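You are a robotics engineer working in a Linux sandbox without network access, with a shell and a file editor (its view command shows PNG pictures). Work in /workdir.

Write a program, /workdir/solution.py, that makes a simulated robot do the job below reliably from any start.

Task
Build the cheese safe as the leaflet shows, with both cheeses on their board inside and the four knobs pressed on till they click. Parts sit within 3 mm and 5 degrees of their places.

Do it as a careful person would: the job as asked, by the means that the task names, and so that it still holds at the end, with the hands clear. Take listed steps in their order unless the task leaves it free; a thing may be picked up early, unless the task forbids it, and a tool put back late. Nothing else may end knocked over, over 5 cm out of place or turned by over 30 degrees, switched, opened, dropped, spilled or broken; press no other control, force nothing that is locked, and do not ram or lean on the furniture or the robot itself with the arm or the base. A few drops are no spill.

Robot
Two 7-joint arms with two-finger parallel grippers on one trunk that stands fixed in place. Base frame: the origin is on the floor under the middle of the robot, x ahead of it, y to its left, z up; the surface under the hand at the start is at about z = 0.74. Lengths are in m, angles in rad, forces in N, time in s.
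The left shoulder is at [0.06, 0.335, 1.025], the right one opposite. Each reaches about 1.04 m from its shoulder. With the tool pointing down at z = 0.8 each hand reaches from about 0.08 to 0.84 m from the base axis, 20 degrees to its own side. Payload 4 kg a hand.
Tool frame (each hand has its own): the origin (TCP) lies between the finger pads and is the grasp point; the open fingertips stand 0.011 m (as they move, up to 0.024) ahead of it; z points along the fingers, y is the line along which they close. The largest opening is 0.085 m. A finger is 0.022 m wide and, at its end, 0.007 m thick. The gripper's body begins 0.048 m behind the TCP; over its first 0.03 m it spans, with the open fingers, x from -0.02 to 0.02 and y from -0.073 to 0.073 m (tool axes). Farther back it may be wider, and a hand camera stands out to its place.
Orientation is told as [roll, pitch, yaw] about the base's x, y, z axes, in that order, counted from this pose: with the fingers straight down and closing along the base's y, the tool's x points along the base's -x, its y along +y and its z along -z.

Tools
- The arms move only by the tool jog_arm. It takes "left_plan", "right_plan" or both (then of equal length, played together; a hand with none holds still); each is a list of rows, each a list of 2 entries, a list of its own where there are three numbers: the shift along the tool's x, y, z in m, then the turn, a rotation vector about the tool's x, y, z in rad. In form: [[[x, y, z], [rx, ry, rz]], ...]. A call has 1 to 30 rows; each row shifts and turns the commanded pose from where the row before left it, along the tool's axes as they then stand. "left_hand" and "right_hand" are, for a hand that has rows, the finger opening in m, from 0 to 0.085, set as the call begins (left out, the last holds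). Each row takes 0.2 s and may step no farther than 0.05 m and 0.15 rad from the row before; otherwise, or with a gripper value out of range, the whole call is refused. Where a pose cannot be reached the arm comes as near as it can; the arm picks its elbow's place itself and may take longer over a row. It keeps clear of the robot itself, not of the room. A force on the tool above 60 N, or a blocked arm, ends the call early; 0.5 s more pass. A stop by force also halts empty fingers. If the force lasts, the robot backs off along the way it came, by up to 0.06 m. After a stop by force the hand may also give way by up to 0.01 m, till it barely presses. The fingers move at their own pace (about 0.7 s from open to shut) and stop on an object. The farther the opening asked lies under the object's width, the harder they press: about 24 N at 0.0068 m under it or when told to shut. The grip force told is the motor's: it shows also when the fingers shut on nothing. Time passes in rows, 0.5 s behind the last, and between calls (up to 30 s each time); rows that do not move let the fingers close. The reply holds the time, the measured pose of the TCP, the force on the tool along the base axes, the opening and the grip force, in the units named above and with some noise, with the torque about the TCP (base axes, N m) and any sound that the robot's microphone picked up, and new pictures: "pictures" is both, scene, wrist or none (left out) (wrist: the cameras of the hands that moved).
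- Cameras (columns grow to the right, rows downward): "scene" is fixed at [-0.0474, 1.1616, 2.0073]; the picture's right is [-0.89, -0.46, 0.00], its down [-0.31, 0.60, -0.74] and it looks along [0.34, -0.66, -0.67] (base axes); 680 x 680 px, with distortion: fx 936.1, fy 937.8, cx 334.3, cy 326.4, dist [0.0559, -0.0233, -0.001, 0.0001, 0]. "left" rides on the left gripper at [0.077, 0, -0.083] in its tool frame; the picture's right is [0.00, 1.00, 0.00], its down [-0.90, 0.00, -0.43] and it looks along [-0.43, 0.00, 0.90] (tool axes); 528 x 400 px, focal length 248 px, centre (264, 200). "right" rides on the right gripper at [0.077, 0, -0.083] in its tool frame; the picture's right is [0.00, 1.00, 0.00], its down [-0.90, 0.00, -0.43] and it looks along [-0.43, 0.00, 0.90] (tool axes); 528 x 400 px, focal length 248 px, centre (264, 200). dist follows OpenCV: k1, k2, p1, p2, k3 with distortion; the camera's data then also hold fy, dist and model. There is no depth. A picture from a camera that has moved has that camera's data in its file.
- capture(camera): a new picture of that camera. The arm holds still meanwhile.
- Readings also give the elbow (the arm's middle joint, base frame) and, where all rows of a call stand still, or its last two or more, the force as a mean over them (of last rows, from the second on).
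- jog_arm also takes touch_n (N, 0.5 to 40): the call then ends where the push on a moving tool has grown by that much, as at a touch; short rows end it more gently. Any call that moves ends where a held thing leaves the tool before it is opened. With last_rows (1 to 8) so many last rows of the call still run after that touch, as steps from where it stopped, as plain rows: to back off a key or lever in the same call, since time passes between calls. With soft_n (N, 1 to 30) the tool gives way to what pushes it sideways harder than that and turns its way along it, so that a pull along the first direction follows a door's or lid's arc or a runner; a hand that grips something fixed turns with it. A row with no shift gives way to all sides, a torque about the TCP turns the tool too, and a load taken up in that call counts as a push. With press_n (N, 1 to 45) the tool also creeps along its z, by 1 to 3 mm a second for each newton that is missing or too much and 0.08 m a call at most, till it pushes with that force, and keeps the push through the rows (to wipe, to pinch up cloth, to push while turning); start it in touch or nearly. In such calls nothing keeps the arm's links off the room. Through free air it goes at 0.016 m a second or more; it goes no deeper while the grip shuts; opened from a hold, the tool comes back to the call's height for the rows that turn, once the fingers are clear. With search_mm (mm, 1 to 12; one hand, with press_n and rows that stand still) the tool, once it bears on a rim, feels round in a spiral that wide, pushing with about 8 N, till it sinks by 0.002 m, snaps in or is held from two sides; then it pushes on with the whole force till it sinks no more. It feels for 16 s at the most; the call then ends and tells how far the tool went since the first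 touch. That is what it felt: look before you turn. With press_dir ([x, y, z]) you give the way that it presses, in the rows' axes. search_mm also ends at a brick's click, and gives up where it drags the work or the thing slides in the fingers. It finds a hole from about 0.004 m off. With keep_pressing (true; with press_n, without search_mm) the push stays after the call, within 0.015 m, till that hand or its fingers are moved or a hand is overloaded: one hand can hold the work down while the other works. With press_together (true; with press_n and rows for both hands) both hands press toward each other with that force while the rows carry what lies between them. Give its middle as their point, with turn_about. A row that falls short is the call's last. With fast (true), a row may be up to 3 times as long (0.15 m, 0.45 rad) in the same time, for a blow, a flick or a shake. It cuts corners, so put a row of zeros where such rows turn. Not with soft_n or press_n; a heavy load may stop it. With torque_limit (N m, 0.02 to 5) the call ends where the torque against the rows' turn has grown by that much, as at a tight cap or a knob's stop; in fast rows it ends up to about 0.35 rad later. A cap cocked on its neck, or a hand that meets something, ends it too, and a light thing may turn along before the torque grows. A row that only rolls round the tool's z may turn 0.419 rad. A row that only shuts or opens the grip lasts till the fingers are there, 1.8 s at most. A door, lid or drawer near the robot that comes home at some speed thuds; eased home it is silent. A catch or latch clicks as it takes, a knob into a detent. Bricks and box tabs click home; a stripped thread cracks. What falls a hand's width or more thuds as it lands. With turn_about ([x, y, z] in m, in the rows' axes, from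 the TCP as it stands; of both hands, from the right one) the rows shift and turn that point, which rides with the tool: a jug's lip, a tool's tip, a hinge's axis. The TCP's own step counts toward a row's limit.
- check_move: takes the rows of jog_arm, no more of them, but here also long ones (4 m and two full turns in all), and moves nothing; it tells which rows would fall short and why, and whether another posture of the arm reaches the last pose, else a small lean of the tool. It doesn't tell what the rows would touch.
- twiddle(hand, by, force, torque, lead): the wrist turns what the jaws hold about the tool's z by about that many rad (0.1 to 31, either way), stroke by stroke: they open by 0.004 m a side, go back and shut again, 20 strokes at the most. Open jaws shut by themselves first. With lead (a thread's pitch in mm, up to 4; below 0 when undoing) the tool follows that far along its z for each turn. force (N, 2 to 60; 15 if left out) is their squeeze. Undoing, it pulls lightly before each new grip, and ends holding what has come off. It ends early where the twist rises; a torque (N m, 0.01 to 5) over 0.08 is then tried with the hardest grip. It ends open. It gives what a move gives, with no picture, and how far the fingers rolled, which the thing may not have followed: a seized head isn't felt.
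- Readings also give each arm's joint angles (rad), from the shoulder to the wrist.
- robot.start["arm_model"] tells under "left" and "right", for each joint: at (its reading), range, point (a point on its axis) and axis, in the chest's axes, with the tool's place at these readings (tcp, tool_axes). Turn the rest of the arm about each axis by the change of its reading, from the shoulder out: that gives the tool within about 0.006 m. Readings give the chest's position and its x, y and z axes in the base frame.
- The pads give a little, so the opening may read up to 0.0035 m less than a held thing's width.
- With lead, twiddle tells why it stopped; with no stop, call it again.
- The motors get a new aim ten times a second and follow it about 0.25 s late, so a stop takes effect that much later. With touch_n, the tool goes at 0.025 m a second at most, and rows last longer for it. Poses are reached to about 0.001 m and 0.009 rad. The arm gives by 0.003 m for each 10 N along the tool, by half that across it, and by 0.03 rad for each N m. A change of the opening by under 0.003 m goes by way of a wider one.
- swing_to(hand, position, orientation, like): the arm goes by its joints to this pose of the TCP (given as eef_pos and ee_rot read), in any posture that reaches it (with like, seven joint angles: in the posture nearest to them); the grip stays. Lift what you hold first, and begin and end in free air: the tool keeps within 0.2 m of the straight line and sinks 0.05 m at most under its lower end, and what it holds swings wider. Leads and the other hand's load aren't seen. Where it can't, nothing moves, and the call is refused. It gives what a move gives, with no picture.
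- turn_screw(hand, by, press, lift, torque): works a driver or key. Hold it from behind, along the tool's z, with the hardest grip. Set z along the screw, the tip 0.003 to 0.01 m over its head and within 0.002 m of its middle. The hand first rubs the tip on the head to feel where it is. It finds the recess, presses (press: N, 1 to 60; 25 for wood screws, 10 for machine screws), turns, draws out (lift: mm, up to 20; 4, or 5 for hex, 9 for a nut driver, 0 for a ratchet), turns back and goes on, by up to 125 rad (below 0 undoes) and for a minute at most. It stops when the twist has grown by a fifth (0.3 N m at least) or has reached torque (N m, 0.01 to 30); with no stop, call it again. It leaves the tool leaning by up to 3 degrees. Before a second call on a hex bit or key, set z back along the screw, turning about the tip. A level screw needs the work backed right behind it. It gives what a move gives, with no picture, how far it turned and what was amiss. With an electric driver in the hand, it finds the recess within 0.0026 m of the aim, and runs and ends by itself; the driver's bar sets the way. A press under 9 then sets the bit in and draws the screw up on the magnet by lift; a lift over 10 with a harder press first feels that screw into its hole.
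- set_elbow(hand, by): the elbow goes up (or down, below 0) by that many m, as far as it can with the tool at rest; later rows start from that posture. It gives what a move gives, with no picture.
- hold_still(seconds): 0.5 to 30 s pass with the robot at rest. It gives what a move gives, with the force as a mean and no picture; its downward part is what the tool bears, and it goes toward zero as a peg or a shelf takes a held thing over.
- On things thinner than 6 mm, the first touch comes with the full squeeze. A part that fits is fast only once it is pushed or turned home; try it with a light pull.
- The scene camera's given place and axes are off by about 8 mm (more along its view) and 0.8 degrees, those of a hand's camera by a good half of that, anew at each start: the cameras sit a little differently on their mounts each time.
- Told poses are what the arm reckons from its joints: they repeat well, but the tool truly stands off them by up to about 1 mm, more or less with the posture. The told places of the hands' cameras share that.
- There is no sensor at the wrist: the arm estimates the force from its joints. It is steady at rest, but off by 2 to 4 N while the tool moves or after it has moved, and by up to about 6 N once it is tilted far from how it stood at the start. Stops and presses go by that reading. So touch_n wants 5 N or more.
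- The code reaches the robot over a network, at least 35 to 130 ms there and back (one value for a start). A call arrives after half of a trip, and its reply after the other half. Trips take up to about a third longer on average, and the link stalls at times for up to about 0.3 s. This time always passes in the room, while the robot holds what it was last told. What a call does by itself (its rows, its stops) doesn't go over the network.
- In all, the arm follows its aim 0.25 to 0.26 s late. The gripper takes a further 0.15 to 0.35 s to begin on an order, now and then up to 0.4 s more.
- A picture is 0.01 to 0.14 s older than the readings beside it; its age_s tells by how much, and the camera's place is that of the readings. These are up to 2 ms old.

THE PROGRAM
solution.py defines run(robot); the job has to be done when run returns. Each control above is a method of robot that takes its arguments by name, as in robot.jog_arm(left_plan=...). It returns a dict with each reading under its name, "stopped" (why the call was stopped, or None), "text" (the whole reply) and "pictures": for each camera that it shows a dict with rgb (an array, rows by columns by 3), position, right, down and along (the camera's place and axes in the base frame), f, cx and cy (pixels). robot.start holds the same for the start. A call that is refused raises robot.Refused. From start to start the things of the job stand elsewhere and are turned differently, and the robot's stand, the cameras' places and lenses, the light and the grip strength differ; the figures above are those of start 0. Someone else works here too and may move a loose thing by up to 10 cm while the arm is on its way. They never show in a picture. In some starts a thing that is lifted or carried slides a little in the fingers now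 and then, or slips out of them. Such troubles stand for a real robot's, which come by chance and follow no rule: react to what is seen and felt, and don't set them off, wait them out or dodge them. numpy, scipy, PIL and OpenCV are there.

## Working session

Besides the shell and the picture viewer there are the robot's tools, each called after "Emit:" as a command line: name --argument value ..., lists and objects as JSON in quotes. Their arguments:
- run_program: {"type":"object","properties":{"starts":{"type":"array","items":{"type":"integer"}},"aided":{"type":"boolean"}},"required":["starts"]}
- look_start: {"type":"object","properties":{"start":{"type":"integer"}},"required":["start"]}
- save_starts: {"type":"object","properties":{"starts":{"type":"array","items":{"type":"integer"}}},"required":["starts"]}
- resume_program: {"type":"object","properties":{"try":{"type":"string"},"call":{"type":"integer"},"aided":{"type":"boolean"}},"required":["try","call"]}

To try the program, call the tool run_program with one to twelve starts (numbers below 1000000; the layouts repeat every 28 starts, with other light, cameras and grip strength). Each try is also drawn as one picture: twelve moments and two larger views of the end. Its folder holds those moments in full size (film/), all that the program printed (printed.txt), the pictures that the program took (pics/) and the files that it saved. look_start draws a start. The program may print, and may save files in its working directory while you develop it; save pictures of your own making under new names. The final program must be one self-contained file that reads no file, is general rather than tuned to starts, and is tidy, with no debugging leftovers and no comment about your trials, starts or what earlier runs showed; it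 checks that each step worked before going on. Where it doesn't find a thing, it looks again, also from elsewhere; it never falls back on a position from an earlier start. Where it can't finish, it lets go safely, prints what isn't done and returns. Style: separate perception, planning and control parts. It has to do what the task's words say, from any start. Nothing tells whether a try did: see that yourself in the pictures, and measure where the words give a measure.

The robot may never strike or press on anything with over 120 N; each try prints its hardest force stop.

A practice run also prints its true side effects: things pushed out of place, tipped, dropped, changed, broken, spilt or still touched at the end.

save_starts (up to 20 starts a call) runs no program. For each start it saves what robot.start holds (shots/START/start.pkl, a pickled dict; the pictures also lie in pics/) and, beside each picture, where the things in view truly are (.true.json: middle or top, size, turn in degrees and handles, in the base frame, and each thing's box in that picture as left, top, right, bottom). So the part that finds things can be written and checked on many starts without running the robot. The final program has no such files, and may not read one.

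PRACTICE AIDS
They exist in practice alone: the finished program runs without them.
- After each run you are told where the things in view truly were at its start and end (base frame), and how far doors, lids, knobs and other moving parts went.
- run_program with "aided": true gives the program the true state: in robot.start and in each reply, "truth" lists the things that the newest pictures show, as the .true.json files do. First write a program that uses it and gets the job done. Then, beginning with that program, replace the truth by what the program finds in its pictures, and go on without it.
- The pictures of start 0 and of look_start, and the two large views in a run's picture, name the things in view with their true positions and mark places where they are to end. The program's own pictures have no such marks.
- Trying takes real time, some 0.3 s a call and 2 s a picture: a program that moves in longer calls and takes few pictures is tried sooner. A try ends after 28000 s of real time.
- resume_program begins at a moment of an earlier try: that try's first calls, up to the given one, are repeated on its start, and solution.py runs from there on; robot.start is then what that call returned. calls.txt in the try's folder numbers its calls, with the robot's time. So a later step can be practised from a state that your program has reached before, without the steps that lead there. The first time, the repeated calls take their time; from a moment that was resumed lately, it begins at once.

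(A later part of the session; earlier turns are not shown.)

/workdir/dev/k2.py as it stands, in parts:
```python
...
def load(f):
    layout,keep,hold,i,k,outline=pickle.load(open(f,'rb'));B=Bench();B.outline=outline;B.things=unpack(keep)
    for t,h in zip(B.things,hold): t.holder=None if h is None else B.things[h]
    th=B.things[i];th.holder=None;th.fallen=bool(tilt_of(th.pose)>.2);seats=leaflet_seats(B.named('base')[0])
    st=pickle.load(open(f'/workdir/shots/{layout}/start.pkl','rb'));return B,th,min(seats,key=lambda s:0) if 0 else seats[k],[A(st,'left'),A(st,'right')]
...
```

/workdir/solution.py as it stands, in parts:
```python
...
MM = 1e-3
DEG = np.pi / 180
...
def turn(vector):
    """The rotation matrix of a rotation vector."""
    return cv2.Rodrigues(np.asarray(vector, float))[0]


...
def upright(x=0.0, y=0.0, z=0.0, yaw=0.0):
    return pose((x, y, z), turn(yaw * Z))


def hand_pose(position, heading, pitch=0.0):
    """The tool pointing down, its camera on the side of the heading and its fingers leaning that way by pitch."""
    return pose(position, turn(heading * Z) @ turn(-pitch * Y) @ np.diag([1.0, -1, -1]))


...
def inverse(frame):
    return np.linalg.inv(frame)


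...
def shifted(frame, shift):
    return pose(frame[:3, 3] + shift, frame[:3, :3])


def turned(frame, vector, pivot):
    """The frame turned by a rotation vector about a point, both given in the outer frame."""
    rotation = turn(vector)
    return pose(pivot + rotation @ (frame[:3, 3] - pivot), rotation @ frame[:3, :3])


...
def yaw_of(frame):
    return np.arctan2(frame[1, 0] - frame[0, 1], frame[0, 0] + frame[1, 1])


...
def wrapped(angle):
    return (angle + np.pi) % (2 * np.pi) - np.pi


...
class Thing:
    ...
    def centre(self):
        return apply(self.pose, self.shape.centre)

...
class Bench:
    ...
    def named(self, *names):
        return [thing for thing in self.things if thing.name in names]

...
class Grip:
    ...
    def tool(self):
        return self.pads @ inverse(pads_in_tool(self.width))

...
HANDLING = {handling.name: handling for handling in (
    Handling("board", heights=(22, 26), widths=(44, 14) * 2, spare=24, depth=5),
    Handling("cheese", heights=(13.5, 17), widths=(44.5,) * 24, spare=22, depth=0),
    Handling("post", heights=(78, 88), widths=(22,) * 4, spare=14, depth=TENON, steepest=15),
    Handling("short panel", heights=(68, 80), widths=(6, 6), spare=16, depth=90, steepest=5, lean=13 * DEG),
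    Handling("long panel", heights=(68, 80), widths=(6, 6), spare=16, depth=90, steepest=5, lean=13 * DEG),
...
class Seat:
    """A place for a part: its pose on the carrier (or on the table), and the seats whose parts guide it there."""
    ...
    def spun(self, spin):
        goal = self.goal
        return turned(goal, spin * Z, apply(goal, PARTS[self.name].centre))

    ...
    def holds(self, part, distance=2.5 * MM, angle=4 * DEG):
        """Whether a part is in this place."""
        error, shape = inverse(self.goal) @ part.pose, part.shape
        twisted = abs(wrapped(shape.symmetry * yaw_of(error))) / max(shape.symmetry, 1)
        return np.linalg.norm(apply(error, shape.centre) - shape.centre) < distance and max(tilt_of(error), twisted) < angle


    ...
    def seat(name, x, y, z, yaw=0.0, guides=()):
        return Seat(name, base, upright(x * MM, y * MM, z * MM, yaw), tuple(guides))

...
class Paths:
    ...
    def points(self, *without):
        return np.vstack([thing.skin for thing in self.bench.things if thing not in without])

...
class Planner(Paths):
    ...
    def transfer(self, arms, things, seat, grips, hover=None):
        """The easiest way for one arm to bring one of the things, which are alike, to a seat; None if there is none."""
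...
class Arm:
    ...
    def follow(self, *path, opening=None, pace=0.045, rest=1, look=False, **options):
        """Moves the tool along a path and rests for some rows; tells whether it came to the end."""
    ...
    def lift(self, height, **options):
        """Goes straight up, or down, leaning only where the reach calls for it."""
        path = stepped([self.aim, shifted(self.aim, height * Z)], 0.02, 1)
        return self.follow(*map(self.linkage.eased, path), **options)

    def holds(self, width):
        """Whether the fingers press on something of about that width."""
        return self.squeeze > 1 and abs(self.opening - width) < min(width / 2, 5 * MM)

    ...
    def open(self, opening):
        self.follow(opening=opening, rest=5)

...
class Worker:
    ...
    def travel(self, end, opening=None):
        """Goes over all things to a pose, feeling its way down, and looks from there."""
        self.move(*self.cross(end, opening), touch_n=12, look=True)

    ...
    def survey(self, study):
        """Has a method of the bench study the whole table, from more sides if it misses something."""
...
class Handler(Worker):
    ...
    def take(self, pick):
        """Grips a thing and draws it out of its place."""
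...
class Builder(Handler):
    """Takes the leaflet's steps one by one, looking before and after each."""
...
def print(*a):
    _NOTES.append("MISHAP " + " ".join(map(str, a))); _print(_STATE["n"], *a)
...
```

```bash
cd /workdir/dev; cat > exp/pinch4.py <<'EOF'

def run(robot):
    class R:
        Refused = robot.Refused; start = robot.start; last = robot.start
        def __getattr__(s, name):
            def call(**k): s.last = getattr(robot, name)(**k); return s.last
            return call
    r = R(); b = Builder(r); b.survey(b.bench.discover); H = b.bench.height
    rng = np.random.default_rng(int(robot.start['pictures']['left']['rgb'].sum()))
    name = ('short panel', 'long panel')[rng.random() < 0.5]; key = name.split()[0]
    arm = b.arms[1]; thing = min(b.bench.named(name), key=lambda t: t.centre[0]); pts = b.planner.points()[:, :2]
    spots = np.array(list(itertools.product(np.arange(0.44, 0.7, 0.01), np.arange(-0.72, -0.1, 0.01))))
    room = np.minimum(cKDTree(pts).query(spots)[0], list(map(b.bench.margin, spots))); spot = np.r_[spots[room.argmax()], H]
    plan = b.planner.transfer([arm], [thing], Seat(name, None, upright(*spot)), HANDLING[name].grips); b.take(plan)
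    end = shifted(plan.seat.spun(plan.spin) @ inverse(b.load.hold), 0.012 * Z); end = shifted(end, 0.02 * end[:3, 1]); b.travel(end)
    arm.follow(turned(end, 0.25 * end[:3, 0], end[:3, 3])); arm.follow(opening=0.085, rest=5); b.load = None; arm.lift(0.1); arm.follow(hand_pose(spot + 0.15 * Z, yaw_of(arm.tool @ np.diag([1, -1, -1, 1]))), look=True)
    def truth():
        tr = r.last['truth']; tr = tr['things'] if isinstance(tr, dict) else tr
        return min((t for t in tr if key in t['name']), key=lambda t: np.linalg.norm(t['centre'] - arm.tool[:3, 3]))
    log = open('trials.txt', 'w')
    for trial in range(48):
        roll, off, mode, opening = rng.choice([4, 7, 10, 13]), round(rng.uniform(-2.5, 2.5), 1), rng.choice(['plain', 'back', 'steps', 'deep', 'drag']), rng.choice([18, 24])
        t = truth(); c = np.array(t['centre']); yaw = t['yaw'] * DEG
        if t['tilt'] != 90: print('tilt', t['tilt']); break
        now = yaw_of(arm.tool @ np.diag([1, -1, -1, 1])); yaw += np.pi * (abs(wrapped(yaw - now)) > np.pi / 2)
        side = 1 if (turn(yaw * Z) @ -Y) @ (c - spot) < 0 else -1
        if np.linalg.norm((c - spot)[:2]) < 0.015: side = rng.choice([-1, 1])
        out = side * (turn(yaw * Z) @ -Y); far = c + (0.0385 + off * MM) * out
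        def down(z):
            tip = np.array([far[0], far[1], H + z]); return turned(hand_pose(tip + 0.0239 * Z, yaw), side * roll * DEG * (turn(yaw * Z) @ X), tip)
        arm.follow(down(0.03), down(0.009), opening=opening * MM, pace=0.015); arm.follow(down(-0.004), touch_n=5, rest=3); z0 = arm.tool[2, 3]; f0 = arm.force[2]; p0 = arm.tool[:3, 3]
        if mode == 'back': arm.follow(shifted(arm.aim, 0.8 * MM * Z))
        if mode == 'deep': arm.follow(shifted(arm.aim, -1.2 * MM * Z))
        if mode == 'steps':
            for w in (14.5, 11.3): arm.follow(opening=w * MM, rest=3)
        if mode == 'drag': arm.follow(opening=14 * MM, rest=3); arm.follow(shifted(arm.aim, 4 * MM * out), pace=0.002)
        arm.follow(opening=8 * MM, rest=5); z1, w1, g1 = arm.tool[2, 3], arm.opening, arm.squeeze
        low = arm.aim; text = f"{key} side {side} roll {roll} off {off} open {opening} {mode} tip {(z0 - H - 0.0239) * 1e3:.1f} F {f0} dz {(z1 - z0) * 1e3:+.1f} w {w1 * 1e3:.1f} g {g1}"
        ok = arm.holds(0.011)
        if ok:
            arm.follow(shifted(low, 0.02 * Z), opening=0, pace=0.004, rest=2); text += f" | w {arm.opening * 1e3:.1f} g {arm.squeeze}"; ok = arm.holds(0.011)
            arm.follow(shifted(low, 0.002 * Z), pace=0.008)
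        print(text, 'OK' if ok else 'FAIL', file=log, flush=True)
        arm.follow(opening=0.02, rest=4); arm.lift(0.05, look=True)
EOF
cat src/*.py exp/pinch4.py > ../solution.py
```

```text
(no output)
```

Emit:
run_program --starts '[11,14,18,161,163,158]' --aided true

```text
start 11: the program ran to its end; ended at 781 s after 423 calls; force stops 0; side effects: none; picture: runs/030_start11/film.png
truly, at the start (base frame, m): cheese safe base middle [0.476, -0.045, 0.757], turned 179.0 degrees; corner post middle [0.459, 0.238, 0.811], turned -97.0 degrees; corner post middle [0.454, 0.188, 0.811], turned -97.0 degrees; corner post middle [0.448, 0.138, 0.811], turned -97.0 degrees; corner post middle [0.442, 0.089, 0.811], turned -97.0 degrees; short gauze panel middle [0.582, -0.343, 0.792], turned -87.0 degrees; short gauze panel middle [0.622, -0.341, 0.792], turned -87.0 degrees; long gauze panel middle [0.662, -0.338, 0.792], turned -87.0 degrees; long gauze panel middle [0.702, -0.336, 0.792], turned -87.0 degrees; cheese board middle [0.399, -0.243, 0.758], turned -64.0 degrees; small goat cheese middle [0.511, -0.21, 0.755], turned -125.0 degrees; small goat cheese middle [0.457, -0.412, 0.755], turned -75.0 degrees; cheese safe roof middle [0.594, 0.198, 0.761], turned -90.0 degrees; wooden knob middle [0.55, 0.406, 0.753], turned 145.0 degrees; wooden knob middle [0.381, 0.089, 0.753], turned -78.0 degrees; wooden knob middle [0.752, 0.156, 0.753], turned -63.0 degrees
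truly, at the end (base frame, m): cheese safe base middle [0.476, -0.045, 0.757], turned 179.0 degrees; corner post middle [0.459, 0.238, 0.811], turned -97.0 degrees; corner post middle [0.454, 0.188, 0.811], turned -97.0 degrees; corner post middle [0.448, 0.138, 0.811], turned -97.0 degrees; corner post middle [0.442, 0.089, 0.811], turned -97.0 degrees; short gauze panel middle [0.582, -0.343, 0.792], turned -87.0 degrees; short gauze panel middle [0.622, -0.341, 0.792], turned -87.0 degrees; long gauze panel middle [0.484, -0.643, 0.743], turned -31.0 degrees; long gauze panel middle [0.702, -0.336, 0.792], turned -87.0 degrees; cheese board middle [0.399, -0.243, 0.758], turned -64.0 degrees; small goat cheese middle [0.511, -0.21, 0.755], turned -125.0 degrees; small goat cheese middle [0.457, -0.412, 0.755], turned -75.0 degrees; cheese safe roof middle [0.594, 0.198, 0.761], turned -90.0 degrees; wooden knob middle [0.55, 0.406, 0.753], turned 145.0 degrees; wooden knob middle [0.381, 0.089, 0.753], turned -78.0 degrees; wooden knob middle [0.752, 0.156, 0.753], turned -63.0 degrees

start 14: the program ran to its end; ended at 784 s after 426 calls; force stops 0; side effects: none; picture: runs/030_start14/film.png
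truly, at the start (base frame, m): cheese safe base middle [0.553, 0.01, 0.757], turned -163.0 degrees; corner post middle [0.513, 0.31, 0.811], turned -100.0 degrees; corner post middle [0.504, 0.261, 0.811], turned -100.0 degrees; corner post middle [0.495, 0.212, 0.811], turned -100.0 degrees; corner post middle [0.486, 0.163, 0.811], turned -100.0 degrees; short gauze panel middle [0.615, -0.248, 0.792], turned -92.0 degrees; short gauze panel middle [0.655, -0.249, 0.792], turned -92.0 degrees; long gauze panel middle [0.695, -0.25, 0.792], turned -92.0 degrees; long gauze panel middle [0.735, -0.252, 0.792], turned -92.0 degrees; cheese board middle [0.49, -0.21, 0.758], turned 28.0 degrees; small goat cheese middle [0.481, -0.48, 0.755], turned 128.0 degrees; small goat cheese middle [0.514, -0.355, 0.755], turned -93.0 degrees; cheese safe roof middle [0.645, 0.255, 0.761], turned -90.0 degrees; wooden knob middle [0.777, 0.354, 0.753], turned 130.0 degrees; wooden knob middle [0.709, 0.403, 0.753], turned -73.0 degrees; wooden knob middle [0.777, 0.113, 0.753], turned 177.0 degrees
truly, at the end (base frame, m): cheese safe base middle [0.553, 0.01, 0.757], turned -163.0 degrees; corner post middle [0.513, 0.31, 0.811], turned -100.0 degrees; corner post middle [0.504, 0.261, 0.811], turned -100.0 degrees; corner post middle [0.495, 0.212, 0.811], turned -100.0 degrees; corner post middle [0.486, 0.163, 0.811], turned -100.0 degrees; short gauze panel middle [0.615, -0.248, 0.792], turned -92.0 degrees; short gauze panel middle [0.655, -0.249, 0.792], turned -92.0 degrees; long gauze panel middle [0.665, -0.525, 0.743], turned 165.0 degrees; long gauze panel middle [0.735, -0.252, 0.792], turned -92.0 degrees; cheese board middle [0.49, -0.21, 0.758], turned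 28.0 degrees; small goat cheese middle [0.481, -0.48, 0.755], turned 128.0 degrees; small goat cheese middle [0.514, -0.355, 0.755], turned -93.0 degrees; cheese safe roof middle [0.645, 0.255, 0.761], turned -90.0 degrees; wooden knob middle [0.777, 0.354, 0.753], turned 130.0 degrees; wooden knob middle [0.709, 0.403, 0.753], turned -73.0 degrees; wooden knob middle [0.777, 0.113, 0.753], turned 177.0 degrees

start 18: the program ran to its end; ended at 782 s after 422 calls; force stops 0; side effects: none; picture: runs/030_start18/film.png
truly, at the start (base frame, m): cheese safe base middle [0.677, -0.069, 0.757], turned -88.0 degrees; corner post middle [0.52, 0.288, 0.811], turned -79.0 degrees; corner post middle [0.529, 0.239, 0.811], turned -79.0 degrees; corner post middle [0.539, 0.19, 0.811], turned -79.0 degrees; corner post middle [0.548, 0.141, 0.811], turned -79.0 degrees; short gauze panel middle [0.625, -0.283, 0.792], turned -95.0 degrees; short gauze panel middle [0.665, -0.286, 0.792], turned -95.0 degrees; long gauze panel middle [0.705, -0.29, 0.792], turned -95.0 degrees; long gauze panel middle [0.745, -0.293, 0.792], turned -95.0 degrees; cheese board middle [0.498, -0.229, 0.758], turned -33.0 degrees; small goat cheese middle [0.623, -0.456, 0.755], turned 47.0 degrees; small goat cheese middle [0.834, -0.409, 0.755], turned 145.0 degrees; cheese safe roof middle [0.756, 0.147, 0.761], turned 174.0 degrees; wooden knob middle [0.578, 0.463, 0.753], turned 2.0 degrees; wooden knob middle [0.612, 0.324, 0.753], turned 10.0 degrees; wooden knob middle [0.705, 0.266, 0.753], turned 32.0 degrees
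truly, at the end (base frame, m): cheese safe base middle [0.677, -0.069, 0.757], turned -88.0 degrees; corner post middle [0.52, 0.288, 0.811], turned -79.0 degrees; corner post middle [0.529, 0.239, 0.811], turned -79.0 degrees; corner post middle [0.539, 0.19, 0.811], turned -79.0 degrees; corner post middle [0.548, 0.141, 0.811], turned -79.0 degrees; short gauze panel middle [0.625, -0.283, 0.792], turned -95.0 degrees; short gauze panel middle [0.665, -0.286, 0.792], turned -95.0 degrees; long gauze panel middle [0.519, -0.613, 0.743], turned 151.0 degrees; long gauze panel middle [0.745, -0.293, 0.792], turned -95.0 degrees; small goat cheese middle [0.623, -0.456, 0.755], turned 47.0 degrees; small goat cheese middle [0.834, -0.409, 0.755], turned 145.0 degrees; cheese safe roof middle [0.756, 0.147, 0.761], turned 174.0 degrees; wooden knob middle [0.578, 0.463, 0.753], turned 2.0 degrees; wooden knob middle [0.612, 0.324, 0.753], turned 10.0 degrees; wooden knob middle [0.705, 0.266, 0.753], turned 32.0 degrees; wooden knob middle [0.764, 0.277, 0.753], turned -140.0 degrees

start 161: the program ran to its end; ended at 801 s after 436 calls; force stops 0; side effects: none; picture: runs/030_start161/film.png
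truly, at the start (base frame, m): cheese safe base middle [0.551, -0.202, 0.757], turned 10.0 degrees; corner post middle [0.437, 0.177, 0.811], turned -83.0 degrees; corner post middle [0.443, 0.128, 0.811], turned -83.0 degrees; corner post middle [0.45, 0.078, 0.811], turned -83.0 degrees; corner post middle [0.456, 0.028, 0.811], turned -83.0 degrees; short gauze panel middle [0.574, -0.412, 0.792], turned -93.0 degrees; short gauze panel middle [0.614, -0.414, 0.792], turned -93.0 degrees; long gauze panel middle [0.654, -0.416, 0.792], turned -93.0 degrees; long gauze panel middle [0.694, -0.418, 0.792], turned -93.0 degrees; cheese board middle [0.45, -0.483, 0.758], turned -169.0 degrees; small goat cheese middle [0.428, -0.386, 0.755], turned 106.0 degrees; small goat cheese middle [0.673, -0.558, 0.755], turned 108.0 degrees; cheese safe roof middle [0.626, 0.048, 0.761], turned -80.0 degrees; wooden knob middle [0.721, 0.285, 0.753], turned -38.0 degrees; wooden knob middle [0.485, 0.262, 0.753], turned -54.0 degrees; wooden knob middle [0.832, 0.122, 0.753], turned -164.0 degrees
truly, at the end (base frame, m): cheese safe base middle [0.551, -0.202, 0.757], turned 10.0 degrees; corner post middle [0.437, 0.177, 0.811], turned -83.0 degrees; corner post middle [0.443, 0.128, 0.811], turned -83.0 degrees; corner post middle [0.45, 0.078, 0.811], turned -83.0 degrees; corner post middle [0.456, 0.028, 0.811], turned -83.0 degrees; short gauze panel middle [0.511, -0.718, 0.743], turned -31.0 degrees; short gauze panel middle [0.614, -0.414, 0.792], turned -93.0 degrees; long gauze panel middle [0.654, -0.416, 0.792], turned -93.0 degrees; long gauze panel middle [0.694, -0.418, 0.792], turned -93.0 degrees; cheese board middle [0.45, -0.483, 0.758], turned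 -169.0 degrees; small goat cheese middle [0.428, -0.386, 0.755], turned 106.0 degrees; small goat cheese middle [0.673, -0.558, 0.755], turned 108.0 degrees; cheese safe roof middle [0.626, 0.048, 0.761], turned -80.0 degrees; wooden knob middle [0.721, 0.285, 0.753], turned -38.0 degrees; wooden knob middle [0.485, 0.262, 0.753], turned -54.0 degrees; wooden knob middle [0.832, 0.122, 0.753], turned -164.0 degrees

start 163: the program ran to its end; ended at 764 s after 420 calls; force stops 0; side effects: none; picture: runs/030_start163/film.png
truly, at the start (base frame, m): cheese safe base middle [0.503, -0.153, 0.757], turned -88.0 degrees; corner post middle [0.555, 0.19, 0.811], turned -105.0 degrees; corner post middle [0.543, 0.141, 0.811], turned -105.0 degrees; corner post middle [0.53, 0.093, 0.811], turned -105.0 degrees; corner post middle [0.517, 0.045, 0.811], turned -105.0 degrees; short gauze panel middle [0.535, -0.435, 0.792], turned -63.0 degrees; short gauze panel middle [0.571, -0.417, 0.792], turned -63.0 degrees; long gauze panel middle [0.607, -0.399, 0.792], turned -63.0 degrees; long gauze panel middle [0.643, -0.381, 0.792], turned -63.0 degrees; cheese board middle [0.76, -0.228, 0.758], turned -84.0 degrees; small goat cheese middle [0.589, -0.564, 0.755], turned 118.0 degrees; small goat cheese middle [0.641, -0.159, 0.755], turned 18.0 degrees; cheese safe roof middle [0.794, 0.29, 0.761], turned -77.0 degrees; wooden knob middle [0.553, 0.256, 0.753], turned 167.0 degrees; wooden knob middle [0.48, 0.256, 0.753], turned -67.0 degrees; wooden knob middle [0.534, 0.315, 0.753], turned 81.0 degrees
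truly, at the end (base frame, m): cheese safe base middle [0.503, -0.153, 0.757], turned -88.0 degrees; corner post middle [0.555, 0.19, 0.811], turned -105.0 degrees; corner post middle [0.543, 0.141, 0.811], turned -105.0 degrees; corner post middle [0.53, 0.093, 0.811], turned -105.0 degrees; corner post middle [0.517, 0.045, 0.811], turned -105.0 degrees; short gauze panel middle [0.682, -0.738, 0.743], turned -24.0 degrees; short gauze panel middle [0.571, -0.417, 0.792], turned -63.0 degrees; long gauze panel middle [0.607, -0.399, 0.792], turned -63.0 degrees; long gauze panel middle [0.643, -0.381, 0.792], turned -63.0 degrees; cheese board middle [0.76, -0.228, 0.758], turned -84.0 degrees; small goat cheese middle [0.589, -0.564, 0.755], turned 118.0 degrees; small goat cheese middle [0.641, -0.159, 0.755], turned 18.0 degrees; cheese safe roof middle [0.794, 0.29, 0.761], turned -77.0 degrees; wooden knob middle [0.553, 0.256, 0.753], turned 167.0 degrees; wooden knob middle [0.48, 0.256, 0.753], turned -67.0 degrees; wooden knob middle [0.534, 0.315, 0.753], turned 81.0 degrees

start 158: the program ran to its end; ended at 782 s after 436 calls; force stops 0; side effects: none; picture: runs/030_start158/film.png
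truly, at the start (base frame, m): cheese safe base middle [0.677, -0.069, 0.757], turned -88.0 degrees; corner post middle [0.52, 0.288, 0.811], turned -79.0 degrees; corner post middle [0.529, 0.239, 0.811], turned -79.0 degrees; corner post middle [0.539, 0.19, 0.811], turned -79.0 degrees; corner post middle [0.548, 0.141, 0.811], turned -79.0 degrees; short gauze panel middle [0.625, -0.283, 0.792], turned -95.0 degrees; short gauze panel middle [0.665, -0.286, 0.792], turned -95.0 degrees; long gauze panel middle [0.705, -0.29, 0.792], turned -95.0 degrees; long gauze panel middle [0.745, -0.293, 0.792], turned -95.0 degrees; cheese board middle [0.498, -0.229, 0.758], turned -33.0 degrees; small goat cheese middle [0.623, -0.456, 0.755], turned 47.0 degrees; small goat cheese middle [0.834, -0.409, 0.755], turned 145.0 degrees; cheese safe roof middle [0.756, 0.147, 0.761], turned 174.0 degrees; wooden knob middle [0.578, 0.463, 0.753], turned 2.0 degrees; wooden knob middle [0.612, 0.324, 0.753], turned 10.0 degrees; wooden knob middle [0.705, 0.266, 0.753], turned 32.0 degrees
truly, at the end (base frame, m): cheese safe base middle [0.677, -0.069, 0.757], turned -88.0 degrees; corner post middle [0.52, 0.288, 0.811], turned -79.0 degrees; corner post middle [0.529, 0.239, 0.811], turned -79.0 degrees; corner post middle [0.539, 0.19, 0.811], turned -79.0 degrees; corner post middle [0.548, 0.141, 0.811], turned -79.0 degrees; short gauze panel middle [0.561, -0.542, 0.743], turned 150.0 degrees; short gauze panel middle [0.665, -0.286, 0.792], turned -95.0 degrees; long gauze panel middle [0.705, -0.29, 0.792], turned -95.0 degrees; long gauze panel middle [0.745, -0.293, 0.792], turned -95.0 degrees; cheese board middle [0.498, -0.229, 0.758], turned -33.0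 degrees; small goat cheese middle [0.623, -0.456, 0.755], turned 47.0 degrees; small goat cheese middle [0.834, -0.409, 0.755], turned 145.0 degrees; cheese safe roof middle [0.756, 0.147, 0.761], turned 174.0 degrees; wooden knob middle [0.578, 0.463, 0.753], turned 2.0 degrees; wooden knob middle [0.612, 0.324, 0.753], turned 10.0 degrees; wooden knob middle [0.705, 0.266, 0.753], turned 32.0 degrees
```

```bash
cd /workdir/dev; grep -H FAIL ../runs/030_*/trials.txt | sed 's/.*start//; s/.trials.txt//' | sort -k11,11 -k6,6n | cut -c1-130; python - <<'EOF'
import glob,collections,numpy as np
R=[l.split() for f in glob.glob('/workdir/runs/030_*/trials.txt') for l in open(f)]
for name,key in (('roll',lambda r:r[4]),('off',lambda r:round(float(r[6]))),('open',lambda r:r[8]),('mode',lambda r:r[9]),('side',lambda r:r[2])):
    c=collections.defaultdict(list)
    for r in R: c[key(r)].append(r[-1]=='OK')
    print(name,{k:f'{sum(v)}/{len(v)}' for k,v in sorted(c.items())})
EOF
```

```text
11:long side -1 roll 10 off -1.6 open 18 back tip 0.6 F 1.0 dz +1.4 w 10.8 g 5.9 | w 0.8 g 0.1 FAIL
11:long side -1 roll 10 off 1.0 open 24 back tip 0.9 F 0.8 dz +1.1 w 10.8 g 7.9 | w 0.0 g 0.0 FAIL
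11:long side -1 roll 10 off 1.2 open 24 back tip 0.9 F 0.8 dz +1.3 w 10.4 g 7.3 | w 0.0 g 0.0 FAIL
11:long side -1 roll 13 off -1.7 open 24 plain tip 1.7 F 1.4 dz +0.1 w 10.8 g 8.6 | w 0.0 g 0.1 FAIL
11:long side -1 roll 13 off 2.1 open 24 back tip 1.8 F 0.4 dz +1.1 w 8.7 g 0.3 FAIL
11:long side -1 roll 13 off 2.4 open 24 plain tip 1.5 F 0.0 dz +1.2 w 7.2 g 0.7 FAIL
11:long side -1 roll 13 off 2.5 open 24 drag tip 1.7 F 1.7 dz +0.2 w 10.1 g 5.2 | w 0.0 g 24.7 FAIL
14:long side -1 roll 10 off -0.8 open 24 back tip 1.9 F 3.2 dz +1.3 w 10.4 g 10.3 | w 0.0 g 0.1 FAIL
14:long side -1 roll 13 off -0.2 open 24 steps tip 2.5 F 2.6 dz +0.1 w 10.4 g 12.9 | w 0.0 g 0.0 FAIL
14:long side -1 roll 13 off 0.5 open 24 steps tip 2.7 F 3.7 dz +0.2 w 10.1 g 11.0 | w 0.0 g 0.1 FAIL
14:long side -1 roll 13 off 1.6 open 18 back tip 2.1 F 3.0 dz +1.7 w 7.6 g 0.4 FAIL
14:long side -1 roll 13 off 2.3 open 24 drag tip 2.3 F 2.8 dz +0.2 w 10.9 g 7.8 | w 0.0 g 19.9 FAIL
14:long side -1 roll 13 off 2.4 open 24 back tip 2.6 F 2.7 dz +1.0 w 8.4 g 0.3 FAIL
14:long side -1 roll 13 off 2.5 open 24 drag tip 2.9 F 3.7 dz +0.4 w 8.7 g 0.6 FAIL
158:short side -1 roll 10 off 2.1 open 24 back tip 2.3 F 0.8 dz +1.1 w 10.8 g 4.5 | w 0.0 g 19.6 FAIL
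158:short side -1 roll 4 off -0.8 open 24 plain tip 2.5 F 0.8 dz +0.9 w 10.8 g 6.2 | w 0.0 g 0.8 FAIL
158:short side 1 roll 10 off -0.8 open 18 steps tip 2.0 F 1.0 dz +0.4 w 11.2 g 7.1 | w 0.0 g 19.5 FAIL
158:short side 1 roll 10 off -2.2 open 18 plain tip 2.0 F -0.5 dz +0.2 w 11.2 g 11.5 | w 0.0 g 19.2 FAIL
158:short side 1 roll 10 off 0.1 open 24 plain tip 2.3 F 0.2 dz +0.1 w 11.2 g 12.0 | w 0.0 g 17.4 FAIL
158:short side 1 roll 13 off -0.4 open 24 drag tip 2.8 F 0.3 dz +1.2 w 7.6 g 0.1 FAIL
158:short side 1 roll 13 off 0.5 open 18 steps tip 2.5 F -0.3 dz +1.0 w 8.8 g 0.2 FAIL
158:short side 1 roll 13 off 0.7 open 24 deep tip 2.9 F 0.9 dz +0.6 w 9.2 g 2.3 | w 0.0 g 0.0 FAIL
158:short side 1 roll 13 off 1.0 open 24 back tip 2.7 F 0.1 dz +1.3 w 8.4 g 0.0 FAIL
158:short side 1 roll 13 off 1.6 open 18 deep tip 2.4 F -0.7 dz +1.4 w 8.0 g 1.8 | w 0.0 g 5.3 FAIL
158:short side 1 roll 4 off -1.4 open 24 drag tip 2.4 F 1.8 dz +0.7 w 10.8 g 6.2 | w 0.0 g 16.4 FAIL
158:short side 1 roll 4 off 0.0 open 24 back tip 2.3 F -0.2 dz +1.0 w 11.2 g 4.9 | w 0.0 g 19.8 FAIL
158:short side 1 roll 4 off 0.8 open 18 drag tip 2.6 F 0.4 dz +0.6 w 11.2 g 6.1 | w 0.0 g 16.9 FAIL
158:short side 1 roll 4 off 2.2 open 24 plain tip 2.6 F -0.2 dz +2.4 w 8.0 g 0.1 FAIL
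158:short side 1 roll 4 off 2.4 open 18 deep tip 2.8 F 0.4 dz +0.4 w 11.2 g 5.9 | w 0.0 g 19.2 FAIL
158:short side 1 roll 7 off 0.2 open 18 drag tip 2.0 F 0.5 dz +2.8 w 8.0 g 0.1 FAIL
158:short side 1 roll 7 off 0.2 open 18 drag tip 2.2 F 1.9 dz +2.6 w 6.4 g 1.9 | w 0.0 g 12.6 FAIL
158:short side 1 roll 7 off 1.0 open 18 drag tip 2.1 F 0.9 dz +0.8 w 11.2 g 5.7 | w 0.0 g 16.7 FAIL
158:short side 1 roll 7 off 2.3 open 18 back tip 2.1 F 0.3 dz +2.4 w 7.6 g 1.3 | w 0.0 g 17.7 FAIL
161:short side -1 roll 10 off -1.5 open 24 back tip 2.2 F 2.1 dz +1.0 w 10.8 g 14.0 | w 0.0 g 22.0 FAIL
161:short side -1 roll 10 off -2.0 open 24 back tip 2.1 F 2.9 dz +1.2 w 10.4 g 11.6 | w 0.0 g 0.1 FAIL
161:short side -1 roll 10 off 0.5 open 24 back tip 2.2 F 1.9 dz +1.1 w 10.1 g 12.6 | w 0.0 g 1.2 FAIL
161:short side -1 roll 13 off -0.1 open 18 drag tip 2.4 F 2.1 dz +0.5 w 10.8 g 12.0 | w 0.0 g 21.3 FAIL
161:short side -1 roll 13 off -0.2 open 24 drag tip 2.9 F 0.9 dz +1.0 w 7.2 g 0.0 FAIL
161:short side -1 roll 13 off -1.5 open 18 back tip 2.3 F 1.5 dz +2.3 w 8.7 g 0.3 FAIL
161:short side -1 roll 13 off -1.8 open 18 back tip 2.3 F 2.4 dz +1.5 w 7.6 g 0.2 FAIL
161:short side -1 roll 13 off -2.3 open 18 back tip 2.3 F 2.3 dz +1.9 w 7.6 g 0.0 FAIL
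161:short side -1 roll 13 off 0.7 open 18 plain tip 2.4 F 1.7 dz +0.0 w 11.2 g 13.8 | w 0.0 g 21.5 FAIL
161:short side -1 roll 13 off 1.3 open 24 plain tip 3.0 F 2.2 dz +0.9 w 7.6 g 1.1 | w 0.0 g 7.3 FAIL
161:short side -1 roll 13 off 1.8 open 18 steps tip 2.3 F 1.4 dz +0.4 w 10.8 g 8.8 | w 0.0 g 21.6 FAIL
161:short side -1 roll 4 off 1.0 open 18 steps tip 2.7 F 1.8 dz +0.4 w 10.8 g 13.0 | w 0.4 g 0.1 FAIL
161:short side -1 roll 4 off 2.5 open 18 back tip 2.6 F 2.0 dz +1.3 w 10.4 g 13.7 | w 0.0 g 0.1 FAIL
163:short side -1 roll 10 off 1.9 open 18 back tip 1.2 F 1.3 dz +1.1 w 10.7 g 7.5 | w 0.9 g 0.0 FAIL
163:short side -1 roll 10 off 2.0 open 24 back tip 1.6 F 3.1 dz +1.2 w 9.9 g 8.2 | w 0.0 g 0.1 FAIL
163:short side -1 roll 13 off -0.7 open 18 back tip 1.6 F 3.3 dz +1.8 w 7.2 g 0.1 FAIL
163:short side -1 roll 13 off -0.7 open 24 steps tip 2.2 F 1.4 dz +0.0 w 10.4 g 7.7 | w 0.0 g 33.9 FAIL
163:short side -1 roll 13 off -1.0 open 24 back tip 2.0 F 1.4 dz +1.2 w 8.1 g 0.1 FAIL
163:short side -1 roll 13 off -1.3 open 24 back tip 2.6 F 1.8 dz +1.3 w 7.2 g 0.1 FAIL
163:short side -1 roll 13 off -1.5 open 24 back tip 2.2 F 2.2 dz +1.1 w 7.5 g 0.1 FAIL
163:short side -1 roll 13 off -2.5 open 24 back tip 2.0 F 1.0 dz +1.2 w 7.2 g 0.0 FAIL
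163:short side -1 roll 13 off 0.2 open 24 plain tip 2.2 F 3.2 dz -0.1 w 10.7 g 19.1 | w 0.0 g 0.0 FAIL
163:short side -1 roll 13 off 0.8 open 18 drag tip 1.7 F 1.1 dz -0.4 w 11.3 g 11.9 | w 0.0 g 30.2 FAIL
163:short side -1 roll 13 off 2.3 open 24 plain tip 2.0 F 2.3 dz +1.4 w 8.7 g 0.1 FAIL
18:long side -1 roll 10 off 1.5 open 18 back tip 2.3 F 1.5 dz +1.3 w 10.8 g 18.6 | w 0.0 g 0.1 FAIL
18:long side -1 roll 10 off 2.5 open 24 back tip 2.8 F 1.7 dz +1.2 w 10.4 g 7.5 | w 0.0 g 0.1 FAIL
18:long side -1 roll 13 off -0.2 open 24 plain tip 3.3 F 1.5 dz +0.2 w 10.4 g 20.3 | w 0.0 g 0.1 FAIL
18:long side -1 roll 13 off -0.6 open 18 back tip 2.9 F 1.4 dz +1.8 w 8.0 g 0.1 FAIL
18:long side -1 roll 13 off 1.4 open 18 plain tip 2.8 F 0.6 dz +0.1 w 10.8 g 11.0 | w 0.4 g 0.0 FAIL
18:long side -1 roll 13 off 1.4 open 24 plain tip 3.3 F 1.7 dz +0.0 w 10.4 g 9.3 | w 0.0 g 0.0 FAIL
18:long side -1 roll 13 off 1.8 open 24 drag tip 3.3 F 0.1 dz +1.0 w 8.4 g 0.5 FAIL
18:long side -1 roll 4 off -0.6 open 18 back tip 3.1 F 1.6 dz +1.4 w 10.4 g 8.0 | w 0.0 g 0.0 FAIL
18:long side -1 roll 4 off 0.9 open 24 drag tip 2.8 F 2.6 dz +0.8 w 10.8 g 20.6 | w 0.0 g 30.3 FAIL
18:long side -1 roll 7 off 0.5 open 24 drag tip 2.1 F 1.3 dz +1.0 w 11.2 g 16.0 | w 0.0 g 31.2 FAIL
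roll {'10': '72/87', '13': '30/67', '4': '61/71', '7': '58/63'}
off {-2: '54/64', -1: '46/56', 0: '43/57', 1: '33/46', 2: '45/65'}
open {'18': '127/154', '24': '94/134'}
mode {'back': '30/59', 'deep': '53/56', 'drag': '36/51', 'plain': '41/54', 'steps': '61/68'}
side {'-1': '215/265', '1': '6/23'}
```

```bash
cd /workdir/dev; wc -l src/*; cat build.sh
```

```text
    34 src/00_head.py
   127 src/10_geometry.py
   247 src/20_shapes.py
   707 src/30_perception.py
    93 src/40_linkage.py
   582 src/45_planner.py
   111 src/50_control.py
   574 src/60_job.py
  2475 total
#!/bin/bash
# build.sh            -> dev build with tracing;  build.sh RUN UPTO -> dev build that replays;  build.sh final
cd /workdir
cat dev/src/*.py > solution.py
if [ "$1" != final ]; then
  if [ -n "$1" ]; then echo "_RESUME = ('$1', $2)" >> solution.py; else echo "_RESUME = ()" >> solution.py; fi
  echo "_FAULTS = ${FAULTS:-{\}}" >> solution.py
  cat dev/trace.py >> solution.py
fi
python -c "import ast;ast.parse(open('solution.py').read())" && wc -l solution.py
```

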